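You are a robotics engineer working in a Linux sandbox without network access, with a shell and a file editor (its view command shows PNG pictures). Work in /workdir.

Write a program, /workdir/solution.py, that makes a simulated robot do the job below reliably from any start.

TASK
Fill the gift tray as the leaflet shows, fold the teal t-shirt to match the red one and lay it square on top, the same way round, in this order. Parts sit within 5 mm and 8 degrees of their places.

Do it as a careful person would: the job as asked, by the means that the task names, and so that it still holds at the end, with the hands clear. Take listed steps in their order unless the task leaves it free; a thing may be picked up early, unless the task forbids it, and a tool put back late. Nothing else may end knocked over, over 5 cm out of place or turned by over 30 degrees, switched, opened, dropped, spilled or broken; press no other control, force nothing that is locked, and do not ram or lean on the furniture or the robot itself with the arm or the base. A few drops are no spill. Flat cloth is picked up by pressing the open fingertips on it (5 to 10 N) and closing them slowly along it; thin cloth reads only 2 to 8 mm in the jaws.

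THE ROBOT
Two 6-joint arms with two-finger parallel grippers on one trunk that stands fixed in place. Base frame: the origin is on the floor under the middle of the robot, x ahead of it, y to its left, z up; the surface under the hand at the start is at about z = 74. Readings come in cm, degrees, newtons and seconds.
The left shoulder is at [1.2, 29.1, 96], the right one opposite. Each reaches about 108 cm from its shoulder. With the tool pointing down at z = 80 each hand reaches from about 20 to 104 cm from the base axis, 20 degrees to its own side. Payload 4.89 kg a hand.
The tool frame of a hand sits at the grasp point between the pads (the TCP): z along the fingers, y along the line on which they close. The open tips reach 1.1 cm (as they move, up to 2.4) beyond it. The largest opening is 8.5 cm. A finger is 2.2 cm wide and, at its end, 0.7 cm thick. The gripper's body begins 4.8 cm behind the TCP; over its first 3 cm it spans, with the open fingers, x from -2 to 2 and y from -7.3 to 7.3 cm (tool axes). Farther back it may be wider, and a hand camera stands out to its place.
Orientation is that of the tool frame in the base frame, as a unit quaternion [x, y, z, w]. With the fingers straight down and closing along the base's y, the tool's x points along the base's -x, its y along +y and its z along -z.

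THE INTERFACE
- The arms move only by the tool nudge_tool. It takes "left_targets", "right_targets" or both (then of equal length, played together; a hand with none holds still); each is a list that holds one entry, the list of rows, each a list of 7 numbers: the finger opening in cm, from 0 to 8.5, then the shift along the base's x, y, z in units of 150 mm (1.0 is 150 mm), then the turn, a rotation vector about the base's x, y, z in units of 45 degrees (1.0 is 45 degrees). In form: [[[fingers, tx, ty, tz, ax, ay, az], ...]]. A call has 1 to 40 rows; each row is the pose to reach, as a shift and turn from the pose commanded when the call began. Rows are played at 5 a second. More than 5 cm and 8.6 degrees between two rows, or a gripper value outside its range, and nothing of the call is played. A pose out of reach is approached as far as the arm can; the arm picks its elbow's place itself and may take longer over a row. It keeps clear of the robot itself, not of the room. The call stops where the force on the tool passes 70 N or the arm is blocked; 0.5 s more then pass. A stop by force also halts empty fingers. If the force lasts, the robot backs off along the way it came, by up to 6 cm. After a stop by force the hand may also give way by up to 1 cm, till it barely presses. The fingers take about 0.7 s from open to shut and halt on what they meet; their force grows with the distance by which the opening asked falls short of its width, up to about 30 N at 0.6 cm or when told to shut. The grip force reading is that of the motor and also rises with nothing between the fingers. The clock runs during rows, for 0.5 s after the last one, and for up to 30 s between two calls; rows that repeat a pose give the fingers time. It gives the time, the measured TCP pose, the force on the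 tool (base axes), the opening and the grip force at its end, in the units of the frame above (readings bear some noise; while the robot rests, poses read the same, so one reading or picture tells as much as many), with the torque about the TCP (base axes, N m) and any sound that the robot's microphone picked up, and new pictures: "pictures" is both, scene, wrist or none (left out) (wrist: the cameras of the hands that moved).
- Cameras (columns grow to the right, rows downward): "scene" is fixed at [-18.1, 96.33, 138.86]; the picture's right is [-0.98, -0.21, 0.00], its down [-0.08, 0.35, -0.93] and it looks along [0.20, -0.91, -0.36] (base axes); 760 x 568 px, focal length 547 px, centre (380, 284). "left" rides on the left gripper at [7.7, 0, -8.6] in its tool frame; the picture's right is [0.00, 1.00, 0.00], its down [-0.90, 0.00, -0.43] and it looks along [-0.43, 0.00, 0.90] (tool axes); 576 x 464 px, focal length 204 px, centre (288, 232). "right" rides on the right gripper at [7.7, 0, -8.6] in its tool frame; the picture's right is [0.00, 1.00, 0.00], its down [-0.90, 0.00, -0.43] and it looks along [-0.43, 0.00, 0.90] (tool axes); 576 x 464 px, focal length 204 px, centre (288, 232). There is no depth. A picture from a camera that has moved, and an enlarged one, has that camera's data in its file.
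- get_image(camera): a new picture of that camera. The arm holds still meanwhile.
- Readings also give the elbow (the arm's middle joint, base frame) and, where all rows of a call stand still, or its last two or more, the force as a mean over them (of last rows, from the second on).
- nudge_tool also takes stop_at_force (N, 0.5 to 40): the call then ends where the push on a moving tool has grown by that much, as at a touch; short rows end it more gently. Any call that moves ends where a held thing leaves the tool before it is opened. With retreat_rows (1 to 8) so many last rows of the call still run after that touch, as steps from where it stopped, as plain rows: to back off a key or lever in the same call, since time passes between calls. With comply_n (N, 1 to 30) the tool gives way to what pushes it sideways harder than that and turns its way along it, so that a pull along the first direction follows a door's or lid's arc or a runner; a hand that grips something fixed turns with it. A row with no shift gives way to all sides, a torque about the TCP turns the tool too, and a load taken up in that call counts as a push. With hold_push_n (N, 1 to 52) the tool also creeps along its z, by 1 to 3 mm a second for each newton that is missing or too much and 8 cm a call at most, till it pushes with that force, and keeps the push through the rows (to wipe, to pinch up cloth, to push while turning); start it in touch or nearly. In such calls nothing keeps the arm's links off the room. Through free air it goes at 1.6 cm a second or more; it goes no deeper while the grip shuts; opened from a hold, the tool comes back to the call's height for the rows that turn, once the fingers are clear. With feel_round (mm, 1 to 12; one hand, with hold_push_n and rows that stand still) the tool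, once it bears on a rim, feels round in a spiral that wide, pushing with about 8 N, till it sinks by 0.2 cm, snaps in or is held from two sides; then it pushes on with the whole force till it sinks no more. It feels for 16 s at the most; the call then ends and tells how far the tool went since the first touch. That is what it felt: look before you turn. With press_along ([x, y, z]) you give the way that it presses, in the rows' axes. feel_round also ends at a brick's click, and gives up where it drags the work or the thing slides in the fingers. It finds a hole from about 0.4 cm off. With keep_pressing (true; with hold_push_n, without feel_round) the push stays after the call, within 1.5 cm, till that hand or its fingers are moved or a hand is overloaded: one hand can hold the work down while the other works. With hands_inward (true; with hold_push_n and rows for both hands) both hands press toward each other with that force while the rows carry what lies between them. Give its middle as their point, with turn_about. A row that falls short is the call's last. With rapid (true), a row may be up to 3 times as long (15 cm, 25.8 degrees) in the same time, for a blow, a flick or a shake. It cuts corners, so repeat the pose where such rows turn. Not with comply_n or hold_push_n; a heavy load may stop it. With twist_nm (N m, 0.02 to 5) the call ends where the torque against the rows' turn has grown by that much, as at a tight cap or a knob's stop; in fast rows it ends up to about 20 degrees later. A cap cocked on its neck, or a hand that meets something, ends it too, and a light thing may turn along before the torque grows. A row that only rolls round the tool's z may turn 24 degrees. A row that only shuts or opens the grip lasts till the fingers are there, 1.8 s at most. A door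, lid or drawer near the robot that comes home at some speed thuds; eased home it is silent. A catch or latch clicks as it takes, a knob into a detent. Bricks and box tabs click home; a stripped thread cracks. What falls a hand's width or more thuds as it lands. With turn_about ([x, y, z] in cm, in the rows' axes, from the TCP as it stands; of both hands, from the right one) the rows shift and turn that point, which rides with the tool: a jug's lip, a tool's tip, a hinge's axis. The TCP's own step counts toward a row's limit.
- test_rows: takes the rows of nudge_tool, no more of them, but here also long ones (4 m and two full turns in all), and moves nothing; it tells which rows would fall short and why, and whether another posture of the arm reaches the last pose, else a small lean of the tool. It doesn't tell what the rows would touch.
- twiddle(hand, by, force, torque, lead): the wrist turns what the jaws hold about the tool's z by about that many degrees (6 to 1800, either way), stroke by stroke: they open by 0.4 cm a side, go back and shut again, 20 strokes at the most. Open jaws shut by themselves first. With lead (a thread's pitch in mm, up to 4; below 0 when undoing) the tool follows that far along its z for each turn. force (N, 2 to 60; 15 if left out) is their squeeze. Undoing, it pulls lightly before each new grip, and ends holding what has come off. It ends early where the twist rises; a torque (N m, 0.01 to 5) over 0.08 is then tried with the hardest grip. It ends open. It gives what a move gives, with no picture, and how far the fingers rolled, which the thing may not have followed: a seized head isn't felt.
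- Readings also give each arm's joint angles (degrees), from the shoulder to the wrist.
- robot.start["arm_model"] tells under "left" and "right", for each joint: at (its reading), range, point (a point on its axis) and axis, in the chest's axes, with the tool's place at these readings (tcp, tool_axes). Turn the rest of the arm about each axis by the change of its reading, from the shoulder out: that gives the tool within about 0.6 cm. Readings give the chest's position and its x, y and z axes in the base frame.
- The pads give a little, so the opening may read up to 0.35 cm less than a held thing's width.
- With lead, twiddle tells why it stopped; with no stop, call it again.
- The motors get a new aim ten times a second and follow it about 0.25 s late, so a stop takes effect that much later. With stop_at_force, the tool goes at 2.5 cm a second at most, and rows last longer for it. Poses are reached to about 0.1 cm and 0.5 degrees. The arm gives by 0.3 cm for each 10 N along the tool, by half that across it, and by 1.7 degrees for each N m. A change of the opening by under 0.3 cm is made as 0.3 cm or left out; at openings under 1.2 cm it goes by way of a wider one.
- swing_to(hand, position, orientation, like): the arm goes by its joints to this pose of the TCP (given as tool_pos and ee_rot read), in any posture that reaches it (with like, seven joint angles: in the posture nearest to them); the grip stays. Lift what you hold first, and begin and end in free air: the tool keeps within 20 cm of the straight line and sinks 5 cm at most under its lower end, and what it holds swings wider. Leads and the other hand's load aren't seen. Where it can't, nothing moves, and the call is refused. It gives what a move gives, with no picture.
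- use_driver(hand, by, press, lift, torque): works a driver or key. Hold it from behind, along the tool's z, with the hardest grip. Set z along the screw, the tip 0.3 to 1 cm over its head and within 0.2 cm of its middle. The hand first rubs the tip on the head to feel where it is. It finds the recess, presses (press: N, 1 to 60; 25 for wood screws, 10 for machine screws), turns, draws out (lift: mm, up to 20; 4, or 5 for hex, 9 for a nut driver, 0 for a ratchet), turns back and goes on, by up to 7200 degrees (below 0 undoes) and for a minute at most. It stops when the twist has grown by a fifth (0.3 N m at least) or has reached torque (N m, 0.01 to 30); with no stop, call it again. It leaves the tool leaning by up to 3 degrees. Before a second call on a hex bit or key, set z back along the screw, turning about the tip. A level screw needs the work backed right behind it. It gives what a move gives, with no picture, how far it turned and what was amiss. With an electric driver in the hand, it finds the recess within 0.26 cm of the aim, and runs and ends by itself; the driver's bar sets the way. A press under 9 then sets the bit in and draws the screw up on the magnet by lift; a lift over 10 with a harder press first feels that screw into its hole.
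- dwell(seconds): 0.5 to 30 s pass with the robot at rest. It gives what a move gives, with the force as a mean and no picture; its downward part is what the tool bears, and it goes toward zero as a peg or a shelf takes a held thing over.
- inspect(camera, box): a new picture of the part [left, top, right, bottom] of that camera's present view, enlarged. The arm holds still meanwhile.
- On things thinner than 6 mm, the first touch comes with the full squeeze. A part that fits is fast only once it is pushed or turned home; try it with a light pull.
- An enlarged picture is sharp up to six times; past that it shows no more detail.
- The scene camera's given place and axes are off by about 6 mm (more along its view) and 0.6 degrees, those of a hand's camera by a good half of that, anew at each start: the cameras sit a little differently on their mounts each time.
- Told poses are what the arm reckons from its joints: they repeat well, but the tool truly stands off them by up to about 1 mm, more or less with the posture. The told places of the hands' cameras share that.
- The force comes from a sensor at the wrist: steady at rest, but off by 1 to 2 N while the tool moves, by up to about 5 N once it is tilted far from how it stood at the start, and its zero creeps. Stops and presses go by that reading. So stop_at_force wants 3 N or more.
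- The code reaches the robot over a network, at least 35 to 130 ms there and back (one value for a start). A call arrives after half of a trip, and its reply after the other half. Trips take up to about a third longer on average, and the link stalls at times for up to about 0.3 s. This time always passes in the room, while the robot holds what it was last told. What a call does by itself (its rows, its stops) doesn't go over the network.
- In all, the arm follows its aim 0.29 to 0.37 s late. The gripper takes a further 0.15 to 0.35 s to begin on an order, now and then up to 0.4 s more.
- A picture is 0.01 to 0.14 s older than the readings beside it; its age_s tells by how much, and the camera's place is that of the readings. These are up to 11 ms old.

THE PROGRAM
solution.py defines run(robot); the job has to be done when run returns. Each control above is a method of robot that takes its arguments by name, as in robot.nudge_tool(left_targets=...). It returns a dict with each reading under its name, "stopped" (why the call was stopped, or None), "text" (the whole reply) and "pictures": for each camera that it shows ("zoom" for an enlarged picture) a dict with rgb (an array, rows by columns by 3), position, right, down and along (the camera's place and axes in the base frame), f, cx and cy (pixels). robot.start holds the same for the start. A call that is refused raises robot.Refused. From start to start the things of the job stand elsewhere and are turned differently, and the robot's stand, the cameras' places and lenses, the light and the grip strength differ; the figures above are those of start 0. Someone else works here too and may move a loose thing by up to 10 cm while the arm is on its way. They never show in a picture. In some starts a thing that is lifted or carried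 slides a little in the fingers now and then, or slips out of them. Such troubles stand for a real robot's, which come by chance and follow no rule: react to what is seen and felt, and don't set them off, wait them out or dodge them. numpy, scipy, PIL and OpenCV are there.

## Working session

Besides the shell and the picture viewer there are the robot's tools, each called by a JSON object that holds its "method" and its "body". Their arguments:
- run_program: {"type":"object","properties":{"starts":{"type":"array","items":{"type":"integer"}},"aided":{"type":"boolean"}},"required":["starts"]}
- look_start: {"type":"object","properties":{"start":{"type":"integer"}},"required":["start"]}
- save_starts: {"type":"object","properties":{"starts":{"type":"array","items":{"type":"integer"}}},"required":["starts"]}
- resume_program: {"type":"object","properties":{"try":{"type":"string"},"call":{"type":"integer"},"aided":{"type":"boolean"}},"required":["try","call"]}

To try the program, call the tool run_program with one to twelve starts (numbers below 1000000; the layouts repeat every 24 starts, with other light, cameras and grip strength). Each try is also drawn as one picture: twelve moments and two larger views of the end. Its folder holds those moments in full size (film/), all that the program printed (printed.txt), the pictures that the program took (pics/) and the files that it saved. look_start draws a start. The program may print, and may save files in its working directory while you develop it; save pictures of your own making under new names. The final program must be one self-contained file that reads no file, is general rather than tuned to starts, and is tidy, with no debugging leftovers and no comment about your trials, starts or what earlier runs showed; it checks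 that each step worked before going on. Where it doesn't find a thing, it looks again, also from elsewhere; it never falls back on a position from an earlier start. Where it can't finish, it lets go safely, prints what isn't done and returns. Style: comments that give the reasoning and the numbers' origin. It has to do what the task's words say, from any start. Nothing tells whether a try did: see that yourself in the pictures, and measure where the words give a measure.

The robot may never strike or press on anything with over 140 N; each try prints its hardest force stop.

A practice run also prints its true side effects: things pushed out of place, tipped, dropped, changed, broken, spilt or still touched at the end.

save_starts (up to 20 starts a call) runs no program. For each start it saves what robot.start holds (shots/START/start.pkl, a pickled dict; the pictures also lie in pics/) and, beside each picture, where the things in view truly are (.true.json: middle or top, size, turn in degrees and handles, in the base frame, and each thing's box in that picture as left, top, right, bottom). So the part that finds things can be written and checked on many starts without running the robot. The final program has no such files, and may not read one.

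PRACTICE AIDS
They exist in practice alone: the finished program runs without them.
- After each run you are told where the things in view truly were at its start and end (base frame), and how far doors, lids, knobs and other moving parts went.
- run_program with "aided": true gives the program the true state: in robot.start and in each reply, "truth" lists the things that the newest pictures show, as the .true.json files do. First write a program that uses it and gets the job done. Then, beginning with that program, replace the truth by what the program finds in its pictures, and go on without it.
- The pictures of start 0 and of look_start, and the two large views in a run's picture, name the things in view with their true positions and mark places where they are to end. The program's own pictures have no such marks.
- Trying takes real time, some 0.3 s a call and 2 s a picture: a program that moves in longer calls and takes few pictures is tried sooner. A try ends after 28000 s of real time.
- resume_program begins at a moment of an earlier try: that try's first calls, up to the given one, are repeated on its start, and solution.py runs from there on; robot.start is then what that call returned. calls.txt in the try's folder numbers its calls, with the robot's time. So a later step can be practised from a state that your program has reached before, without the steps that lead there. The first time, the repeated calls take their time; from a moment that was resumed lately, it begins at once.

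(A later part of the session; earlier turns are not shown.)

```bash
cd /workdir; cat src/a_base.py
```

```text
"""Fill the gift tray, then fold the teal t-shirt and lay it on the red one.

Lengths are in cm, angles in degrees, places in the base frame.  Everything is
found with the two hand cameras, since the fixed camera is often blocked.
"""
import cv2
import numpy as np
from scipy import ndimage
from scipy.optimize import least_squares
from scipy.spatial import cKDTree
from scipy.spatial.transform import Rotation

TABLE = 74.0                                   # given height of the table top
SIDE = {'left': 1, 'right': -1}                # sign of y on each hand's side
OTHER = {'left': 'right', 'right': 'left'}
ARM_FOOT = {'left': (6.0, 42.0), 'right': (6.0, -42.0)}   # first joint's axis, from the arm model
UPRIGHT_REACH = 90.0     # the arm model gives 92.6 from that axis with the fingers straight down
OPEN = 8.5
CAMERA_ARM = 7.7         # the camera stands this far behind the fingers of an upright hand


class GiveUp(Exception):
    """A step cannot be finished; the text says why."""


class Setback(Exception):
    """A move with the cloth went wrong; the work goes on from whatever lies there."""


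def unit(angle):
    return np.array([np.cos(np.radians(angle)), np.sin(np.radians(angle))])


def bearing(vector):
    return float(np.degrees(np.arctan2(vector[1], vector[0])))


def wrap(angle, period=360):
    return (angle + period / 2) % period - period / 2


def turned(points, angle):
    c, s = unit(angle)
    return np.asarray(points, float) @ np.array([[c, s], [-s, c]])


def placed(points, frame):
    """Points of a plane frame (x, y, turn) in the base frame."""
    return turned(points, frame[2]) + frame[:2]


def local(points, frame):
    return turned(np.asarray(points, float) - frame[:2], -frame[2])


def at_height(points, z):
    points = np.asarray(points, float)
    return np.concatenate([points, np.broadcast_to(z, points.shape[:-1])[..., None]], -1)


def norm(vectors):
    return np.linalg.norm(vectors, axis=-1)


# ------------------------------------------------------------------ moving

def tip_length(opening):
    """How far the fingertips reach past the TCP: they swing on a linkage (felt on the table)."""
    return float(np.interp(opening, [0, 2, 4, 6, OPEN], [2.45, 2.48, 2.31, 1.93, 1.16]))


def pose(xyz, yaw, opening, lean=(0, 0)):
    """A hand's pose.  At yaw 0 the jaws close along y and the camera is on the robot's side;
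    lean is the direction and angle by which the fingers point away from straight down."""
    return np.array([*xyz, yaw, *lean, opening], float)


def leaning(lean):
    return Rotation.from_rotvec([lean[1], -lean[0], 0], degrees=True)


def rotation(p):
    return leaning(p[4:6]) * Rotation.from_euler('z', p[3], degrees=True) * Rotation.from_quat([0, 1, 0, 0])


def changed(p, up=0.0, opening=None):
    return pose(p[:3] + (0, 0, up), p[3], p[6] if opening is None else opening, p[4:6])


def radius(hand, xy):
    return float(norm(np.subtract(xy[:2], ARM_FOOT[hand])))


def outward(hand, xy):
    return bearing(np.subtract(xy[:2], ARM_FOOT[hand]))


def tip_pose(tip, yaw, opening, lean=(0, 0)):
    """The pose that puts the middle of the fingertips at a point."""
    p = pose(tip, yaw, opening, lean)
    p[:3] -= rotation(p).apply([0, 0, tip_length(opening)])
    return p


def tip_of(p):
    return p[:3] + rotation(p).apply([0, 0, tip_length(p[6])])


def spare_reach(hand, p):
    """How much of the arm's length is left over at a pose; the link lengths are the arm model's."""
    along = rotation(p).apply([0, 0, 1])
    wrist = p[:3] - 24.2 * along - (*ARM_FOOT[hand], 96)
    out = np.sqrt(max(wrist[:2] @ wrist[:2] - 13.3 ** 2, 1))      # the wrist lies beside the arm's plane
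    ahead = unit(bearing(wrist) + SIDE[hand] * bearing((out, 13.3)))
    return 81.7 - norm((out, wrist[2]) - 10 * unit(bearing((along[:2] @ ahead, along[2])) + 90))


def reaching(hand, tip, yaw, opening=0.0, least=0, lean=(0, 0)):
    """Fingertips at a point, with the hand leaning farther outward only as the reach calls for."""
    poses = (tip_pose(tip, yaw, opening, lean + more * unit(outward(hand, tip)))
             for more in range(least, int(86 - norm(lean)), 2))
    return max(poses, key=lambda p: min(spare_reach(hand, p), 0.8))


def drawn_in(hand, p):
    """A pose on the way, moved towards the arm's foot if it is a little too far."""
    return pose(p[:3] - at_height(unit(outward(hand, p)), 0) * 1.2 * max(0.3 - spare_reach(hand, p), 0), p[3], p[6], p[4:6])


class Rig:
    """The robot, driven in absolute poses."""
    MAX_ROWS, MAX_TURN = 40, 8.3               # the interface allows 40 rows of 8.6 degrees

    def __init__(self, robot):
        self.robot, self.now = robot, robot.start
        self.aim = {h: pose((0, 0, 0), 0, OPEN) for h in SIDE}
        self.mount = {h: np.zeros(6) for h in SIDE}      # error of each camera's told place
        for hand in SIDE:
            self.sync(hand)

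    def force(self, hand):
        return np.array(self.now[hand + '_ft_force'], float)

    def opening(self, hand):
        return self.now[hand + '_opening']

    def sync(self, hand):
        """Take the measured pose as the commanded one."""
        turn = Rotation.from_quat(self.now[hand + '_ee_rot'])
        along = turn.apply([0, 0, 1])
        lean = unit(bearing(along)) * np.degrees(np.arccos(np.clip(-along[2], -1, 1)))
        yaw = bearing((leaning(lean).inv() * turn).apply([-1, 0, 0]))
        old = self.aim[hand]
        self.aim[hand] = pose(self.now[hand + '_tool_pos'], old[3] + wrap(yaw - old[3]), old[6], lean)

    def targets(self, rows):
        """{hand: [pose, ...]} as the interface wants it: shifts and turns from the present aim."""
        def row(start, p):
            turn = (rotation(p) * rotation(start).inv()).as_rotvec(degrees=True)
            return [float(np.clip(p[6], 0, OPEN)), *((p[:3] - start[:3]) / 15).tolist(), *(turn / 45).tolist()]

        return {hand + '_targets': [[row(self.aim[hand], p) for p in poses]] for hand, poses in rows.items()}

    def can(self, rows):
        """Whether these poses are in reach with the arms clear of each other."""
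        return not any('fall short' in key for key in self.robot.test_rows(**self.targets(rows)))

    def play(self, rows, **options):
        """Play {hand: [pose, ...]}, one pose a row.  False if the motion was cut short."""
        for first in range(0, max(map(len, rows.values())), self.MAX_ROWS):
            chunk = {hand: poses[first:first + self.MAX_ROWS] for hand, poses in rows.items()}
            try:
                self.now = self.robot.nudge_tool(**self.targets(chunk), **options)
            except self.robot.Refused:         # nothing of the call was played
                return False
            short = self.now['stopped'] or any('out of reach' in key for key in self.now)
            for hand, poses in rows.items():
                before, self.aim[hand] = self.aim[hand], poses[:first + self.MAX_ROWS][-1].copy()
                if short:
                    self.aim[hand][3] = (before[3] + self.aim[hand][3]) / 2
                    self.sync(hand)
            if short:
                return False
        return True

    def move(self, goals, step=4.5, hold=0, **options):
        """Go through {hand: pose or [pose, ...]}; both hands pass their n-th poses together."""
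        goals = {h: np.atleast_2d(g) for h, g in goals.items()}
        most = self.MAX_TURN * (3 if options.get('rapid') else 1)
        rows = {h: [self.aim[h]] for h in goals}
        for k in range(max(map(len, goals.values()))):
            ends = {h: g[min(k, len(g) - 1)] for h, g in goals.items()}
            spans = [ends[h] - rows[h][-1] for h in goals]
            count = int(np.ceil(max(max(norm(d[:3]) / step, self.sweep(d) / most, 1) for d in spans)))
            for hand in goals:
                leg = np.linspace(rows[hand][-1], ends[hand], count + 1)[1:]
                leg[:, 6] = ends[hand][6]
                rows[hand] += [drawn_in(hand, p) for p in leg[:-1]] + [leg[-1]]
        return self.play({h: r[1:] + [r[-1]] * hold for h, r in rows.items()}, **options)

    @staticmethod
    def sweep(span):
        """Upper bound of the turn that a change of yaw and lean makes."""
        return abs(span[3]) + norm(span[4:6])

    def look(self, hand, box=None):
        if norm(self.force(hand)) < 4:         # free and at rest, so the reading is the true aim
            self.sync(hand)
        if box is None:
            return View(self.robot.get_image(camera=hand)['pictures'][hand], self.mount[hand])
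        return View(self.robot.inspect(camera=hand, box=box)['pictures']['zoom'], self.mount[hand])

    def zoom(self, hand, view, points):
        """An enlarged picture of the part of a view that holds these points."""
        pixels = view.project(points)
        size = np.array(view.rgb.shape[1::-1])
        half = np.minimum((np.ptp(pixels, axis=0) / size).max(), 1) * size / 2
        middle = np.clip((pixels.min(0) + pixels.max(0)) / 2, half, size - half)
        return self.look(hand, [int(v) for v in (*(middle - half), *(middle + half))])


# ------------------------------------------------------------------ seeing

class View:
    """A picture with its camera, corrected by the camera's mounting error."""

    def __init__(self, picture, mount):
        self.picture, self.rgb = picture, picture['rgb']
        told = np.column_stack([picture[k] for k in ('right', 'down', 'along')])
        self.place = np.asarray(picture['position']) + told @ mount[:3]
        self.axes = told @ Rotation.from_rotvec(mount[3:], degrees=True).as_matrix()
        self.focal, self.centre = picture['f'], np.array([picture['cx'], picture['cy']]) - 0.5

    def project(self, points):
        seen = (np.asarray(points, float) - self.place) @ self.axes
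        return self.centre + self.focal * seen[..., :2] / np.maximum(seen[..., 2:], 0.1)

    def ground(self, pixels, z):
        """Where the rays of these pixels meet the height z."""
        rays = at_height((np.asarray(pixels, float) - self.centre) / self.focal, 1.0) @ self.axes.T
        length = (z - self.place[2]) / np.minimum(rays[..., 2], -0.05)
        return self.place[:2] + rays[..., :2] * length[..., None]

    def sample(self, image, points, outside=0.0):
        """Values of an image of this view at a two-dimensional array of points."""
        pixels = self.project(points).astype(np.float32)
        return cv2.remap(image, pixels[..., 0], pixels[..., 1], cv2.INTER_LINEAR,
                         borderMode=cv2.BORDER_CONSTANT, borderValue=(outside,) * 4)

    def colours(self):
        """Hue angle, strength and red brightness of each pixel, relative to the grey table.

        Logarithms of channel ratios do not change with shade, and a colour cast only shifts them.
        """
        logs = np.log(cv2.GaussianBlur(self.rgb, (3, 3), 0.6).astype(np.float32) + 4)
        red, blue = logs[..., 0] - logs[..., 1], logs[..., 2] - logs[..., 1]
        grey = np.hypot(red - 0.05, blue + 0.08) < 0.3
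        if grey.any():
            grey &= logs[..., 1] >= np.median(logs[..., 1][grey])
            red, blue = red - np.median(red[grey]), blue - np.median(blue[grey])
            logs = logs - np.median(logs[..., 1][grey])
        return np.degrees(np.arctan2(blue, red)), np.hypot(red, blue), logs[..., 0]

    def mask(self, colour, slack=1.0):
        hue, spread, least = COLOURS[colour]
        angle, strength, _ = self.colours()
        return ((abs(wrap(angle - hue)) < spread * slack) & (strength > least / slack)).astype(np.uint8)


# Hue, its spread and least strength, as View.colours measures them on the things themselves.
# Card and floor have a hue of -53 and a strength under 0.48, which the limits leave out.
# From close by the strap's leather has a bluish sheen, which takes its hue up to -15.
COLOURS = {'yellow': (-76, 15, 0.62), 'purple': (50, 28, 0.3), 'green': (-124, 20, 0.4),
           'rust': (-33, 14, 0.44), 'leather': (-29, 18, 0.42),
           'red': (-3, 14, 0.55), 'teal': (178, 30, 0.45)}


def grid(centre, half, cell):
    """Points of a top view; its rows run along x and its columns along y."""
    xs, ys = (np.arange(-h, h + cell / 2, cell) + c for c, h in zip(centre, np.broadcast_to(half, 2)))
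    return np.stack(np.meshgrid(xs, ys, indexing='ij'), -1)


def blobs(mask):
    """The connected patches of a mask, largest first."""
    count, labels, stats, _ = cv2.connectedComponentsWithStats(mask.astype(np.uint8))
    return [labels == k for k in 1 + np.argsort(-stats[1:count, cv2.CC_STAT_AREA])[:12]]


def ring(centre, size, z):
    return at_height(np.array([unit(a) for a in range(0, 360, 30)]) * size + centre[:2], z)
```

```bash
cd /workdir; cat src/b_tray.py
```

```text
# ------------------------------------------------------------------ the tray and its parts

# The tray's frame has its origin in the tray's middle and x towards the shirts' collars.
# These sizes are measured in top views of the tray.
TRAY_HALF = np.array([19.25, 12.5])
INSERT_TOP, POCKET_FLOOR, RIM_TOP = TABLE + 4.2, TABLE + 3.6, TABLE + 4.5
INSERT_MIDDLE, INSERT_END = np.array([-13.3, 0.0]), -7.5
PILE_MIDDLE, PILE_SIZE, PILE_TOP = np.array([5.5, 0.0]), np.array([22.9, 18.9]), TABLE + 2.45

ANGLES = np.arange(0, 360, 5)
CIRCLE = np.array([unit(a) for a in ANGLES])
# Outlines from above.  A part's x axis points to the purse's stud or to the strap's outer end.
BANGLE = 2.65 * CIRCLE
PURSE = np.array([np.sign(c) * (1.55, 2.45) + 0.35 * c for c in turned(CIRCLE, 2.5)])
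COIL_AXIS = np.array([-0.11, 0.11])            # the spiral's axis is off the middle of its outline
COIL = CIRCLE * (2.72 - 0.46 * (-ANGLES[:, None] % 360) / 360) + COIL_AXIS


class Part:
    """A kind of part, and the pocket and turn that the leaflet gives it."""

    def __init__(self, name, colour, outline, height, pocket, pocket_size, turn):
        self.name, self.colour, self.outline, self.height = name, colour, outline, height
        self.pocket, self.pocket_size, self.turn = np.array(pocket), np.array(pocket_size), turn

    def home(self, tray):
        return np.array([*placed(self.pocket, tray), tray[2] + (self.turn or 0)])


# The leaflet's step 2 fills the back row and its step 3 the front row.
PARTS = [Part('purple bracelet', 'purple', BANGLE, 1.8, (-11.15, -8.65), (5.72, 5.72), None),
         Part('leather strap', 'rust', COIL, 2.2, (-11.15, 0), (5.72, 5.72), 90),
         Part('yellow bracelet', 'yellow', BANGLE, 1.8, (-11.15, 8.65), (5.72, 5.72), None),
         Part('red purse', 'rust', PURSE, 1.9, (-16.58, -4.63), (4.14, 6.04), 180),
         Part('green purse', 'green', PURSE, 1.9, (-16.58, 4.63), (4.14, 6.04), 180)]


def insert_edges():
    """Short pieces of the insert's edges: middle, direction to the pale side, and is it a pocket's."""
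    pieces = []
    for part in PARTS:
        for out in (np.array(d) for d in ((1, 0), (-1, 0), (0, 1), (0, -1))):
            for along in (-0.22, 0.22):
                pieces.append((*(part.pocket + (out / 2 + along * out[::-1]) * part.pocket_size), *out, 1))
    for y in np.linspace(-10, 10, 7):
        pieces += [(INSERT_END, y, -1, 0, 0), (0.25 - TRAY_HALF[0], y, 1, 0, 0)]
    for x in np.linspace(-17, -10, 4):
        pieces += [(x, side * (TRAY_HALF[1] - 0.25), 0, -side, 0) for side in (1, -1)]
    pieces = np.array(pieces)
    return pieces[:, :2], pieces[:, 2:4], pieces[:, 4] > 0


EDGE_MIDDLES, EDGE_NORMALS, EDGE_OF_POCKET = insert_edges()


def edge_contrast(view, tray, offsets):
    """For each edge piece and offset across it, how much paler its pale side is."""
    pale = np.log(cv2.GaussianBlur(view.rgb[..., 2], (3, 3), 0.7).astype(np.float32) + 8)
    tint = view.colours()[1]
    across = EDGE_MIDDLES[:, None] + offsets[:, None] * EDGE_NORMALS[:, None]

    def mean(image, shift):
        rows = [across + shift * EDGE_NORMALS[:, None] + along * EDGE_NORMALS[:, None, ::-1]
                for along in np.linspace(-0.7, 0.7, 7)]
        return np.mean([view.sample(image, at_height(placed(r, tray), INSERT_TOP), np.nan) for r in rows], 0)

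    contrast = np.nan_to_num(mean(pale, 0.07) - mean(pale, -0.07))
    # A part that stands in the way has an edge too, but one side of it is coloured.
    hidden = (mean(tint, 0.25) > 0.25) | (EDGE_OF_POCKET[:, None] & (mean(tint, -0.15) > 0.4))
    return np.where(hidden, 0, np.minimum(contrast, 1.5))


def seek_insert(view, tray):
    """The tray's frame near a rough one: where most of the insert's edges agree."""
    offsets = np.arange(-3.5, 3.51, 0.05)
    shifts = grid((0, 0), 2.5, 0.1).reshape(-1, 2)
    columns = np.rint((shifts @ EDGE_NORMALS.T - offsets[0]) / 0.05).astype(int)
    best = -1, tray
    for turn in tray[2] + np.arange(-8, 8.1, 2):
        frame = np.array([*(placed(INSERT_MIDDLE, tray) - turned(INSERT_MIDDLE, turn)), turn])
        contrast = ndimage.maximum_filter1d(np.clip(edge_contrast(view, frame, offsets), 0, 0.25), 5)
        scores = contrast[np.arange(len(contrast)), columns].sum(1)
        if scores.max() > best[0]:
            best = scores.max(), np.array([*placed(shifts[scores.argmax()], frame), turn])
    return best[1]


def fit_insert(views, tray, mount, calibrate=False):
    """Fit the tray's frame to the insert's edges, and with views from several sides the
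    camera's mounting error too.  Returns both and the share of edge pieces that fit."""
    state = np.concatenate([tray, mount])
    free = 9 if calibrate else 3
    for window in (0.7, 0.4, 0.25):
        offsets, found = np.arange(-window, window, 0.02), []
        for view in views:
            view = View(view.picture, state[3:])
            contrast = edge_contrast(view, state[:3], offsets)
            seen = contrast.max(1) > 0.08
            points = EDGE_MIDDLES + offsets[contrast.argmax(1)][:, None] * EDGE_NORMALS
            found.append((view, seen, view.project(at_height(placed(points[seen], state[:3]), INSERT_TOP))))

        def misfit(values):
            trial = np.concatenate([values, state[free:]])
            gaps = [((local(View(view.picture, trial[3:]).ground(pixels, INSERT_TOP), trial[:3])
                      - EDGE_MIDDLES[seen]) * EDGE_NORMALS[seen]).sum(1) / 0.06 for view, seen, pixels in found]
            return np.concatenate(gaps + [trial[3:] / 0.4])    # mounts are off by about 0.4 cm and degrees

        fit = least_squares(misfit, state[:free], loss='soft_l1')
        state[:free] = fit.x
    return state[:3], state[3:], np.sum(abs(fit.fun[:-6]) < 2) / len(views) / len(EDGE_MIDDLES)


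def guess_tray(view):
    """Rough frames of the tray, both ways round, from the folded shirt that lies on top in it."""
    points, cell = grid((82, -40), (36, 50), 0.25), 0.25
    for colour in ('red', 'teal'):
        mask = view.sample(view.mask(colour), at_height(points, PILE_TOP))
        for blob in blobs(cv2.morphologyEx(mask, cv2.MORPH_OPEN, np.ones((5, 5), np.uint8)))[:1]:
            middle, size, turn = cv2.minAreaRect(points[blob].astype(np.float32))
            if blob.sum() * cell ** 2 > 0.6 * PILE_SIZE.prod() and norm(np.sort(size)[::-1] - PILE_SIZE) < 4:
                turn = wrap(turn + (0 if size[0] > size[1] else 90) - 45, 180) + 45
                for way in (turn, wrap(turn + 180)):
                    yield np.array([*(middle - turned(PILE_MIDDLE, way)), way])


def find_table_edge(view):
    """The x of the table's near edge: the wooden floor is tinted and the table is not."""
    points = grid((64, -18), (12, 18), 0.2)
    tint = np.median(view.sample(view.colours()[1], at_height(points, TABLE), 1.0), axis=1)
    return points[np.argmax(np.cumsum(np.minimum(tint, 0.4) - 0.2)), 0, 0]


def floor_under(xy, tray):
    """The height on which a part at this place stands."""
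    x, y = local(xy[:2], tray)
    if abs(x) > TRAY_HALF[0] or abs(y) > TRAY_HALF[1]:
        return TABLE
    if any(norm((x, y) - part.pocket) < 0.45 for part in PARTS):
        return POCKET_FLOOR
    return INSERT_TOP if x < INSERT_END else PILE_TOP


def spot_parts(view, tray, table_edge):
    """Rough places of the parts in a wide view: {part: xy}."""
    points, cell = grid((84, -22), (28, 52), 0.15), 0.15
    in_tray = (abs(local(points, tray)) < TRAY_HALF).all(-1)
    spots = at_height(points, np.where(in_tray, INSERT_TOP, TABLE) + 1.2)
    brightness = view.sample(view.colours()[2], spots)
    # The red shirt's print, the ribbon reels beyond the tray and the floor have the parts' colours too.
    wrong = ((abs(local(points, tray) - PILE_MIDDLE) < (7, 6)).all(-1)
             | (local(points, tray)[..., 1] < -TRAY_HALF[1] - 6) | (points[..., 0] < table_edge + 0.6))
    best = {}
    for colour in {part.colour for part in PARTS}:
        mask = (view.sample(view.mask(colour) * 255, spots) > 100) & ~wrong
        gap = 5 if colour == 'rust' else 9     # a bracelet's thin ring may show gaps
        mask = cv2.morphologyEx(mask.astype(np.uint8), cv2.MORPH_CLOSE, np.ones((gap, gap), np.uint8))
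        for blob in blobs(mask):
            middle, size, _ = cv2.minAreaRect(points[blob].astype(np.float32))
            area = blob.sum() * cell ** 2
            if area < (8 if colour in ('rust', 'green') else 2.5) or min(size) < 3 or max(size) > 9:
                continue
            kinds = [part for part in PARTS if part.colour == colour]
            if colour == 'rust':       # the purse's red is about as bright as the table, the strap's under half
                kinds = kinds[1:] if np.median(brightness[blob]) > -0.58 else kinds[:1]
            best.setdefault(kinds[0], np.array(middle))
    return best


def still_there(view, part, frame, floor):
    """Whether a slanting view shows the part's colour all round the rim of its top."""
    rim = at_height(placed(0.94 * part.outline, frame), floor + part.height - 0.2)
    return view.sample(cv2.dilate(view.mask(part.colour, 1.6), np.ones((3, 3))), rim[None]).mean() > 0.85


def fit_part(view, part, guess, floor):
    """Fit a part's frame to its outline, from a guess within about 1.5 cm.  None if it isn't there."""
    mask = view.mask('leather' if part.outline is COIL else part.colour)
    mask = cv2.morphologyEx(mask, cv2.MORPH_OPEN, np.ones((2, 2), np.uint8))
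    mask[rows, columns] = norm(view.ground(np.c_[columns, rows], floor + part.height * 0.7) - guess) < 4.8
    patches = blobs(cv2.morphologyEx(mask, cv2.MORPH_CLOSE, np.ones((5, 5), np.uint8)))
    if not patches or patches[0].sum() < 150:
        return None
    top = floor + part.height - 0.1            # the edges are rounded by about 0.1 cm
    hull = cv2.convexHull(np.argwhere(patches[0])[:, ::-1].astype(np.float32))[:, 0]
    extent = (view.ground(hull, top) @ CIRCLE.T).max(0)

    def misfit(values):
        """How far the picture's outline reaches past the model's in each direction."""
        rim = placed(part.outline, values)
        foot = view.ground(view.project(at_height(rim, floor + 0.3)), top)
        return extent - (np.vstack([rim, foot]) @ CIRCLE.T).max(0) - values[3]

    middle = 2 * extent @ CIRCLE / len(CIRCLE)
    turns = [0] if part.turn is None else range(0, 360, 45)
    fit = min((least_squares(misfit, [*middle, turn, 0], loss='soft_l1', f_scale=0.04, x_scale=[1, 1, 30, 1])
               for turn in turns), key=lambda f: f.cost)
    if np.percentile(abs(fit.fun), 70) > 0.1 or abs(fit.x[3]) > 0.25:
        return None
    frame = np.array([*fit.x[:2], wrap(fit.x[2])])
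    if part.outline is PURSE:
        # The outline is the same both ways round; the brass stud sits 0.9 cm off the middle.
        gold = view.mask('yellow').astype(np.float32)
        studs = [view.sample(gold, at_height(placed(grid((x, 0), 0.5, 0.05), frame), top + 0.2)).mean()
                 for x in (0.9, -0.9)]
        if max(studs) < 0.05:
            return None
        frame[2] += 180 * np.argmax(studs)
    if part.outline is COIL:
        # The strap's end is a step of one thickness in the outline.  A dark seam runs along the
        # middle of that thickness, so the reddest point across it counts.
        angles, redness = frame[2] + np.arange(-30, 30, 0.25), view.colours()[1]
        band = np.array([[unit(a) * r for a in angles] for r in np.arange(2.44, 2.7, 0.03)]) + placed(COIL_AXIS, frame)
        along = view.sample(redness, at_height(band, top + 0.1)).max(0)
        step = ndimage.gaussian_filter1d(along, 6, order=1)
        frame[2] = angles[np.argmin(step)]
    return frame
```

```bash
cd /workdir; cat src/c_fill.py
```

```text
PARK = {hand: pose((66, 36 * side, 106), 0, OPEN) for hand, side in SIDE.items()}
GRIP_HEIGHT = 1.1      # fingertips above a part's foot: in a pocket they then clear the tray's rim
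CARRY_FOOT = RIM_TOP + 2.3                     # clears the tallest part in its pocket by 1 cm


def over(hand, xy, z, yaw=0, opening=OPEN):
    """The upright pose that puts the camera above xy, or as near to it as the arm reaches."""
    tcp = xy[:2] + CAMERA_ARM * unit(yaw)
    tcp -= max(radius(hand, tcp) - (UPRIGHT_REACH - 2), 0) * unit(outward(hand, tcp))
    return drawn_in(hand, pose((*tcp, z), yaw, opening))


class Filler:
    """Finds the tray and puts the parts into it."""

    def __init__(self, rig):
        self.rig, self.tray, self.table_edge = rig, None, None
        self.spots, self.cloth = {}, np.zeros((0, 2))

    def travel(self, hand, goal):
        """Go to a pose by way of a height that is above the tray and the heap of cloth."""
        start = self.rig.aim[hand]
        level = max(min(start[2], goal[2]), TABLE + 12)
        self.rig.move({hand: [changed(start, max(level - start[2], 0)), changed(goal, max(level - goal[2], 0)), goal]},
                      hold=1)

    def insert_view(self, tray, z, yaw=0):
        middle = placed(INSERT_MIDDLE, tray)
        self.travel('right', over('right', middle, z, yaw, self.rig.aim['right'][6]))
        return self.rig.zoom('right', self.rig.look('right'), ring(middle, 15, INSERT_TOP))

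    def find_tray(self):
        """Find the tray by the shirt in it, then exactly by its insert."""
        for place in ((80, -48, 108), (82, -62, 112), (80, -28, 116)):
            self.travel('right', pose(place, 0, self.rig.aim['right'][6]))
            if any(self.refit_tray(guess) for guess in guess_tray(self.rig.look('right'))):
                return
        raise GiveUp('the tray was not found')

    def refit_tray(self, guess):
        view = self.insert_view(guess, 98)
        tray, _, share = fit_insert([view], seek_insert(view, guess), self.rig.mount['right'])
        if share > 0.35:
            self.tray = tray
        return share > 0.35

    def calibrate(self):
        """Views from three sides tell the camera's mounting error, which is more than a pocket's play."""
        for _ in range(3):
            self.find_tray()
            views = [self.insert_view(self.tray, z, yaw) for z, yaw in ((100, 0), (92, 90), (88, 0), (92, -90))]
            tray, mount, share = fit_insert(views, self.tray, np.zeros(6), calibrate=True)
            if share > 0.55:
                self.tray, self.rig.mount['right'] = tray, mount
                return
        raise GiveUp('the views of the tray do not agree')

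    def tray_stayed(self, view):
        """Whether a view at hand still shows the tray where it was; if not, find it anew."""
        tray, _, share = fit_insert([view], self.tray, self.rig.mount['right'])
        if share > 0.22 and norm(placed(INSERT_MIDDLE, tray) - placed(INSERT_MIDDLE, self.tray)) < 0.35:
            return True
        self.follow_tray()
        return False

    def follow_tray(self):
        if not self.refit_tray(self.tray):
            self.find_tray()

    def slide_tray(self, goal):
        """Draw the tray over the table by its left wall, until it stands at the frame goal."""
        def at(frame, z, opening):
            return tip_pose((*placed((0, TRAY_HALF[1]), frame), z), frame[2], opening)

        rig, low = self.rig, RIM_TOP - 1.8
        for _ in range(5):
            self.follow_tray()
            if norm(self.tray[:2] - goal[:2]) < 1 and abs(self.tray[2] - goal[2]) < 3:
                return
            self.travel('right', at(self.tray, RIM_TOP + 1.5, 1.8))
            if rig.move({'right': at(self.tray, low, 1.8)}, step=0.5, stop_at_force=5):
                rig.move({'right': at(self.tray, low, 0)}, hold=1)
                # It is turned where its corners clear both the leaflet and the folded shirt.
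                turning = [np.array([self.table_edge + 14, -36, frame[2]]) for frame in (self.tray, goal)]
                way = turning * int(abs(self.tray[2] - goal[2]) > 20) + [goal]
                rig.move({'right': [at(frame, low, 0) for ends in zip([self.tray] + way, way)
                                    for frame in np.linspace(*ends, 4)[1:]]}, step=2.5, hold=1)
                self.tray = np.array([*placed((0, -TRAY_HALF[1]), rig.aim['right'][[0, 1, 3]]), rig.aim['right'][3]])
                rig.move({'right': changed(rig.aim['right'], opening=1.8)}, hold=1)
            rig.move({'right': changed(rig.aim['right'], 6)})
        raise GiveUp('the tray could not be moved')

    def survey(self, wanted):
        """Look over the table, from one place after another, until the wanted part shows."""
        for place in ((82, -22, 108), (80, -50, 104), (78, 2, 112), (88, -32, 100), (70, -30, 96)):
            self.travel('right', pose(place, 0, OPEN))
            view = self.rig.look('right')
            if self.table_edge is None:
                self.table_edge = find_table_edge(view)
            close = self.rig.zoom('right', view, ring(place - np.array([3, 0, 0]), 26, TABLE))
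            for seen in (close, view):
                self.spots.update(spot_parts(seen, self.tray, self.table_edge))
            self.cloth = view.ground(np.argwhere(view.mask('teal'))[::9, ::-1], TABLE + 2)
            if wanted in self.spots:
                return self.spots[wanted]
        raise GiveUp(f'the {wanted.name} was not found')

    def measure(self, hand, part, xy):
        """A part's frame, seen from straight above it, or None if it is not there."""
        floor = floor_under(xy, self.tray)
        self.travel(hand, over(hand, xy, floor + 13))
        view = self.rig.zoom(hand, self.rig.look(hand), ring(xy, 4.5, floor + part.height))
        frame = fit_part(view, part, xy[:2], floor)
        if frame is not None and floor_under(frame, self.tray) != floor:
            frame = fit_part(view, part, frame[:2], floor_under(frame, self.tray))
        return frame

    def room(self, part, frame, yaw):
        """The gap between the open fingers round a part and whatever else stands near, up to 2 cm."""
        things = [ring(xy, 3, 0)[:, :2] for other, xy in self.spots.items() if other is not part] + [self.cloth]
        if floor_under(frame, self.tray) == TABLE:
            # The tray's wall is higher than a part, where the fingers' linkage is 1 cm wider.
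            things.append(placed([(x, TRAY_HALF[1] + 1) for x in np.arange(-20, 20.0)], self.tray))
        closing = unit(yaw + 90)
        half = np.ptp(turned(part.outline, frame[2]) @ closing) / 2
        fingers = [frame[:2] + s * (half + 1.2) * closing + t * unit(yaw) for s in (1, -1) for t in (0.8, -0.8)]
        return min(2.0, *(norm(np.vstack(things) - finger).min(initial=9) for finger in fingers))

    def choose_grip(self, hand, part, frame, goal):
        """The hand's yaw for picking and the turn it then makes: most room first, least twist second."""
        if part.outline is PURSE:              # flat sides only
            yaws = wrap(frame[2] + np.arange(0, 360, 90))
        elif part.outline is COIL:             # no pad on the strap's end
            yaws = wrap(frame[2] + np.r_[-50:51:10, 130:231:10])
        else:
            yaws = np.arange(-90, 91, 10)

        def merit(yaw, turn):
            there = np.array([*goal[:2], frame[2] + turn])
            twist = max(abs(yaw - outward(hand, frame)), abs(yaw + turn - outward(hand, goal)))
            # The wrist turns by 175 degrees either way from about 12 degrees off the outward direction.
            return min(self.room(part, frame, yaw), self.room(part, there, yaw + turn)) - twist / 300 - 9 * (twist > 158)

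        turn = wrap(goal[2] - frame[2])
        options = [(yaw, -yaw if part.turn is None else t) for yaw in yaws for t in (turn, turn - 360 * np.sign(turn))]
        return max(options, key=lambda option: merit(*option))

    def carry(self, hand, part, frame, goal_of, floor_there):
        """Pick a part up and set it down at goal_of(); returns None if it was not brought there,
        else whether it went all the way down."""
        rig, floor = self.rig, floor_under(frame, self.tray)
        yaw, turn = self.choose_grip(hand, part, frame, goal_of())
        closing = unit(yaw + 90)
        across = turned(part.outline, frame[2]) @ closing
        width, offset = np.ptp(across), closing * (across.max() + across.min()) / 2
        rise = GRIP_HEIGHT + tip_length(width)
        grip = pose((*(frame[:2] + offset), floor + rise), yaw, width + 1.6)

        # Someone may have moved the part while the arm came, so look once more from just above.
        self.travel(hand, changed(grip, 3.0))
        if not still_there(rig.look(hand), part, frame, floor):
            return None
        if not rig.move({hand: grip}, step=0.5, hold=1, stop_at_force=6):
            return None
        squeeze = width - 0.8                  # 0.6 cm short of the width gives the full grip
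        rig.move({hand: changed(grip, opening=squeeze)}, hold=1)

        def held():
            return abs(rig.opening(hand) - width) < 0.6

        def at_goal(foot):
            return pose((*(goal_of()[:2] + turned(offset, turn)), foot + rise), yaw + turn, squeeze)

        foot, there = max(CARRY_FOOT, floor + 3), False
        try:
            if held():
                rig.move({hand: [changed(grip, foot - floor, squeeze), at_goal(foot)]}, step=3.5, hold=1)
            if held() and floor_there != TABLE and not self.tray_stayed(rig.look(hand)) and held():
                self.travel(hand, at_goal(foot))
            there = held()
        finally:
            if not there and rig.opening(hand) > width - 0.6:      # held askew, or the tray is lost: put it back
                if norm(rig.aim[hand][:3] - grip[:3]) > 1:
                    self.travel(hand, changed(grip, 1.5, squeeze))
                    rig.move({hand: changed(grip, 0, squeeze)}, step=0.5, stop_at_force=4)
                rig.move({hand: changed(rig.aim[hand], opening=OPEN)}, hold=2)
        if not there:
            return None
        rig.move({hand: at_goal(floor_there + 1.6)}, step=1.5, hold=1)
        down = rig.move({hand: at_goal(floor_there + 0.05)}, step=0.25, hold=1, stop_at_force=4)
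        rig.move({hand: changed(rig.aim[hand], opening=width + 1.0)}, hold=2)
        return down

    def hand_over(self, part, xy):
        """Have the left hand bring a part that lies beyond the right hand's reach."""
        taken = np.vstack([self.cloth] + [spot for other, spot in self.spots.items() if other is not part])
        free = max(grid((self.table_edge + 11, 0), (4, 10), 2).reshape(-1, 2), key=lambda p: norm(taken - p).min())
        self.travel('right', PARK['right'])
        frame = self.measure('left', part, xy)
        if frame is not None:
            self.carry('left', part, frame, lambda: np.array([*free, frame[2]]), TABLE)
        self.travel('left', PARK['left'])

    def seated(self, part, frame, down=True):
        """The task allows 5 mm and 8 degrees.  A part that was not felt to go down may ride on the
        pocket's rim, so it passes only well within the pocket's play."""
        if frame is None:
            return False
        play = 0.38 if down else (part.pocket_size - np.ptp(turned(part.outline, part.turn or 0), axis=0)) / 2 - 0.04
        return ((abs(local(frame[:2], self.tray) - part.pocket) < play).all()
                and (part.turn is None or abs(wrap(frame[2] - part.home(self.tray)[2])) < 5))

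    def fit(self, part):
        """Bring one part into its pocket, and look that it sits there."""
        frame = None
        for _ in range(8):
            if frame is None:
                xy = self.spots[part] if part in self.spots else self.survey(part)
                del self.spots[part]
                if radius('right', xy) > UPRIGHT_REACH + 1:
                    self.hand_over(part, xy)
                    continue
                frame = self.measure('right', part, xy)
            if frame is None:
                continue
            down = self.carry('right', part, frame, lambda: part.home(self.tray), POCKET_FLOOR)
            self.follow_tray()
            frame = None if down is None else self.measure('right', part, part.home(self.tray))
            if self.seated(part, frame, down):
                self.spots[part] = frame[:2]
                return
        raise GiveUp(f'the {part.name} is not in its pocket')

    def fill(self):
        self.rig.move({'left': PARK['left']})
        self.calibrate()
        self.survey(PARTS[0])
        for part in PARTS:
            self.fit(part)
        self.check(PARTS[:-1])                 # a later part may have pushed an earlier one

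    def check(self, parts):
        """Look that these parts still sit in their pockets, and put back any that does not."""
        self.spots = {part: part.home(self.tray)[:2] for part in PARTS}
        for part in parts:
            if not self.seated(part, self.measure('right', part, part.home(self.tray))):
                del self.spots[part]
                self.fit(part)
```

```bash
cd /workdir; cat src/d_shirt.py
```

```text
# ------------------------------------------------------------------ seeing the teal shirt

# The shirt's frame has its origin between the collar's two points, y across the shirt and
# x down to the hem.  The pattern is measured in top views of the shirt lying flat.
COLLAR, SHOULDER, SLEEVE, CUFF, ARMPIT, HEM = (np.array(p) for p in (
    (0, 5.1), (4.6, 14.0), (11.7, 25.4), (20.0, 20.1), (18.6, 16.2), (43.3, 15.5)))
HALF_PATTERN = np.array([(1.7, 0), (1.25, 2.8), COLLAR, SHOULDER, SLEEVE, CUFF, ARMPIT, HEM])
UPPER_ARM = SHOULDER + 0.45 * (SLEEVE - SHOULDER)    # the line from here to the hem's corner runs in cloth
CELL = 0.25
CLOTH_GRID = grid((85, -15), (42, 65), CELL)
FINGER_ROWS = 0.12                             # fingers hide the picture from here down (in focal lengths)


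def resampled(polygon, step):
    """Evenly spaced points round a polygon, and the outward normals there."""
    if cv2.contourArea(polygon.astype(np.float32), oriented=True) < 0:
        polygon = polygon[::-1]
    closed = np.vstack([polygon, polygon[:1]])
    run = np.r_[0, np.cumsum(norm(np.diff(closed, axis=0)))]
    at = np.linspace(0, run[-1], max(int(run[-1] / step), 8), endpoint=False)
    points = np.column_stack([np.interp(at, run, column) for column in closed.T])
    along = np.roll(points, -1, 0) - np.roll(points, 1, 0)
    return points, along[:, ::-1] * (1, -1) / np.maximum(norm(along), 1e-6)[:, None]


PATTERN, PATTERN_NORMALS = resampled(np.vstack([HALF_PATTERN, HALF_PATTERN[:0:-1] * (1, -1)]), 1.0)


def print_mask(view):
    """The print, which is on the front only: white and yellow with teal all round.  Sheen on a
    wrinkle is pale too, but stays bluish."""
    hue, strength, brightness = view.colours()
    teal = cv2.morphologyEx(view.mask('teal'), cv2.MORPH_OPEN, np.ones((2, 2), np.uint8))
    inside = ndimage.binary_fill_holes(cv2.morphologyEx(teal, cv2.MORPH_CLOSE, np.ones((11, 11), np.uint8)))
    inside = ndimage.binary_erosion(inside, iterations=3)
    return (inside & (strength * np.cos(np.radians(hue)) > -0.2) & (brightness > -0.8)).astype(np.uint8)


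class Cloth:
    """The teal shirt from above.  Later views only add what the fingers or the frame hide in the first."""

    def __init__(self, views, z=TABLE + 0.4):
        points = at_height(CLOTH_GRID, z)
        teal, self.print, known = np.zeros((3, *points.shape[:2]), bool)
        for view in views:
            teal |= ~known & (view.sample(view.mask('teal') * 255, points) > 127)
            self.print |= ~known & (view.sample(print_mask(view) * 255, points) > 127)
            clear = np.zeros(view.rgb.shape[:2], np.uint8)
            clear[2:int(view.centre[1] + FINGER_ROWS * view.focal), 2:-2] = 1
            known |= view.sample(clear, points) > 0
        patches = blobs(cv2.morphologyEx((teal | self.print).astype(np.uint8), cv2.MORPH_CLOSE, np.ones((3, 3), np.uint8)))
        if not patches or patches[0].sum() * CELL ** 2 < 60:
            raise Setback('the teal shirt is not in sight')
        self.mask = ndimage.binary_fill_holes(patches[0])
        self.print &= self.mask
        self.points, self.area = CLOTH_GRID[self.mask], self.mask.sum() * CELL ** 2
        border = max(cv2.findContours(self.mask.astype(np.uint8), cv2.RETR_EXTERNAL, cv2.CHAIN_APPROX_NONE)[0], key=len)
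        border = CLOTH_GRID[border[:, 0, 1], border[:, 0, 0]]
        self.rim, self.normals = resampled(ndimage.gaussian_filter1d(border, 1.2, axis=0, mode='wrap'), 0.5)
        self.tree = cKDTree(self.rim)
        self.nearest = self.tree.query(CLOTH_GRID[::2, ::2])[1]

    def cells(self, points, every=1):
        index = np.rint((points - CLOTH_GRID[0, 0]) / (CELL * every)).astype(int)
        index = np.clip(index, 0, (np.array(self.mask.shape) - 1) // every)
        return index[..., 0], index[..., 1]

    def covers(self, points):
        return self.mask[self.cells(points)]

    def agreement(self, points, normals, slack):
        """For pattern points laid on the table: 1 on an edge that faces the same way, down to 0."""
        index = self.nearest[self.cells(points, 2)]
        gap = points - self.rim[index]
        across = abs((gap * self.normals[index]).sum(-1))
        facing = (normals * self.normals[index]).sum(-1)
        return np.clip(1.5 - across / slack, 0, 1) * np.clip((facing - 0.8) / 0.1, 0, 1) * (norm(gap) < slack + 0.6)

    def settle(self, frame, use):
        """Refine a frame of the pattern on the edges that agree with it."""
        for slack in (1.2, 0.9, 0.7, 0.6):
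            points = placed(PATTERN[use], frame)
            weight = self.agreement(points, turned(PATTERN_NORMALS[use], frame[2]), slack)
            index, middle = self.tree.query(points)[1], points.mean(0)
            normals, arms = self.normals[index], points - middle
            rows = np.c_[normals, (arms[:, 0] * normals[:, 1] - arms[:, 1] * normals[:, 0]) / 20] * weight[:, None]
            gaps = ((self.rim[index] - points) * normals).sum(1) * weight
            step = np.linalg.solve(rows.T @ rows + 0.3 * np.eye(3), rows.T @ gaps)
            turn = np.degrees(step[2] / 20)
            frame = np.array([*(middle + turned(frame[:2] - middle, turn) + step[:2]), frame[2] + turn])
        return frame

    def match(self, use=slice(None), near=None):
        """Lay the pattern on the outline, if wished near a given frame.  Returns its frame and
        how well each pattern point agrees."""
        mine, span = self.rim[::3], 6          # chords of 9 cm along both outlines are laid on each other
        chords = np.roll(mine, -span, 0) - mine
        theirs = np.roll(PATTERN, -9, 0) - PATTERN
        i, j = np.nonzero(abs(norm(chords)[:, None] - norm(theirs)) < 0.6)
        spin = (chords[i] @ (1, 1j)) / (theirs[j] @ (1, 1j))
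        spin /= abs(spin)
        shift = (mine + chords / 2)[i] @ (1, 1j) - spin * ((PATTERN + theirs / 2)[j] @ (1, 1j))
        points = spin[:, None] * (PATTERN[use][::2] @ (1, 1j)) + shift[:, None]
        normals = spin[:, None] * (PATTERN_NORMALS[use][::2] @ (1, 1j))
        rough = self.agreement(np.stack([points.real, points.imag], -1), np.stack([normals.real, normals.imag], -1), 1.2)
        frames = np.c_[shift.real, shift.imag, np.angle(spin, deg=True)][np.argsort(-rough.sum(1))]
        if near is not None:
            frames = np.vstack([near, frames[(norm(frames[:, :2] - near[:2]) < 9) & (abs(wrap(frames[:, 2] - near[2])) < 20)]])
        frames = [self.settle(frame, use) for frame in frames[:40]]
        fits = [self.agreement(placed(PATTERN, f), turned(PATTERN_NORMALS, f[2]), 0.7) for f in frames]
        best = int(np.argmax([fit[use].sum() for fit in fits]))
        return frames[best], fits[best]

    def corners(self):
        """Tips of the outline: place, direction into the cloth, and likeness to a flat corner of the pattern."""
        def legs(count):
            return np.roll(self.rim, count, 0) - self.rim, np.roll(self.rim, -count, 0) - self.rim

        def angle(count):
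            back, ahead = legs(count)
            return np.angle((back @ (1, 1j)) / (ahead @ (1, 1j)), deg=True) % 360

        near, far = angle(3), angle(8)
        blunt = near + far
        tips = np.nonzero((blunt == ndimage.minimum_filter1d(blunt, 11, mode='wrap')) & (far < max(140, far.min() + 20)))[0]
        back, ahead = legs(8)
        inward = back / norm(back)[:, None] + ahead / norm(ahead)[:, None]
        # A corner of the cloth is a sharp right angle between straight edges; a fold's end is round.
        likeness = np.clip(1.3 - abs(near - 100) / 35 - abs(far - 93) / 35 - (8 - norm(back) - norm(ahead)), 0, 1)
        return [(self.rim[k], bearing(inward[k]), likeness[k]) for k in tips]

    def corner_at(self, frame, fit, corner, side, within=9):
        """The sleeve's tip or the hem's corner on one side, as place and direction into the cloth.
        Where it does not lie flat, the outline's nearest tip stands in for it.  None if there is none."""
        point, inward = placed(corner * (1, side), frame), frame[2] + side * (-135 if corner is HEM else -77)
        if fit[norm(PATTERN - corner * (1, side)) < 4].mean() > 0.75:
            return point, inward
        tip = min(self.corners(), key=lambda c: norm(c[0] - point) + abs(wrap(c[1] - inward)) / 15)
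        return tip[:2] if norm(tip[0] - point) < within and abs(wrap(tip[1] - inward)) < 70 else None

    def upper_arm(self, frame, side):
        """The same for the upper edge of a sleeve, which shows even where the tip is tucked under."""
        gap, k = self.tree.query(placed(UPPER_ARM * (1, side), frame))
        inward = bearing(-self.normals.take(range(k - 4, k + 5), axis=0, mode='wrap').sum(0))
        return (self.rim[k], inward) if gap < 5 and abs(wrap(inward - frame[2] + side * 45)) < 60 else None

    def long_edged(self, point):
        """Whether both edges at a corner run straight for 13 cm: at the hem they do, a cuff has 10."""
        k = self.tree.query(point)[1]
        return (norm(self.rim.take([k - 26, k + 26], axis=0, mode='wrap') - self.rim[k]) > 12.4).all()

    def box(self, near):
        """The frame and size of the rectangle round the cloth, with its x axis near this direction."""
        turn = near + wrap(cv2.minAreaRect(self.rim.astype(np.float32))[2] - near, 90)
        # The least rectangle leans on single bumps, so its turn is refined on the straight sides.
        slants = wrap(np.degrees(np.arctan2(self.normals[:, 1], self.normals[:, 0])) - turn, 90)
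        turn += np.mean(slants[abs(slants) < 12])
        points = turned(self.rim, -turn)
        return np.array([*turned((points.min(0) + points.max(0)) / 2, turn), turn]), np.ptp(points, axis=0)

    def edge(self, frame, axis, sign, lanes):
        """How far the cloth reaches along an axis of a frame, in 2 cm wide lanes across that axis."""
        points = local(self.points, frame)
        return np.array([sign * np.max(sign * points[abs(points[:, 1 - axis] - lane) < 1, axis], initial=-99)
                         for lane in lanes])
```

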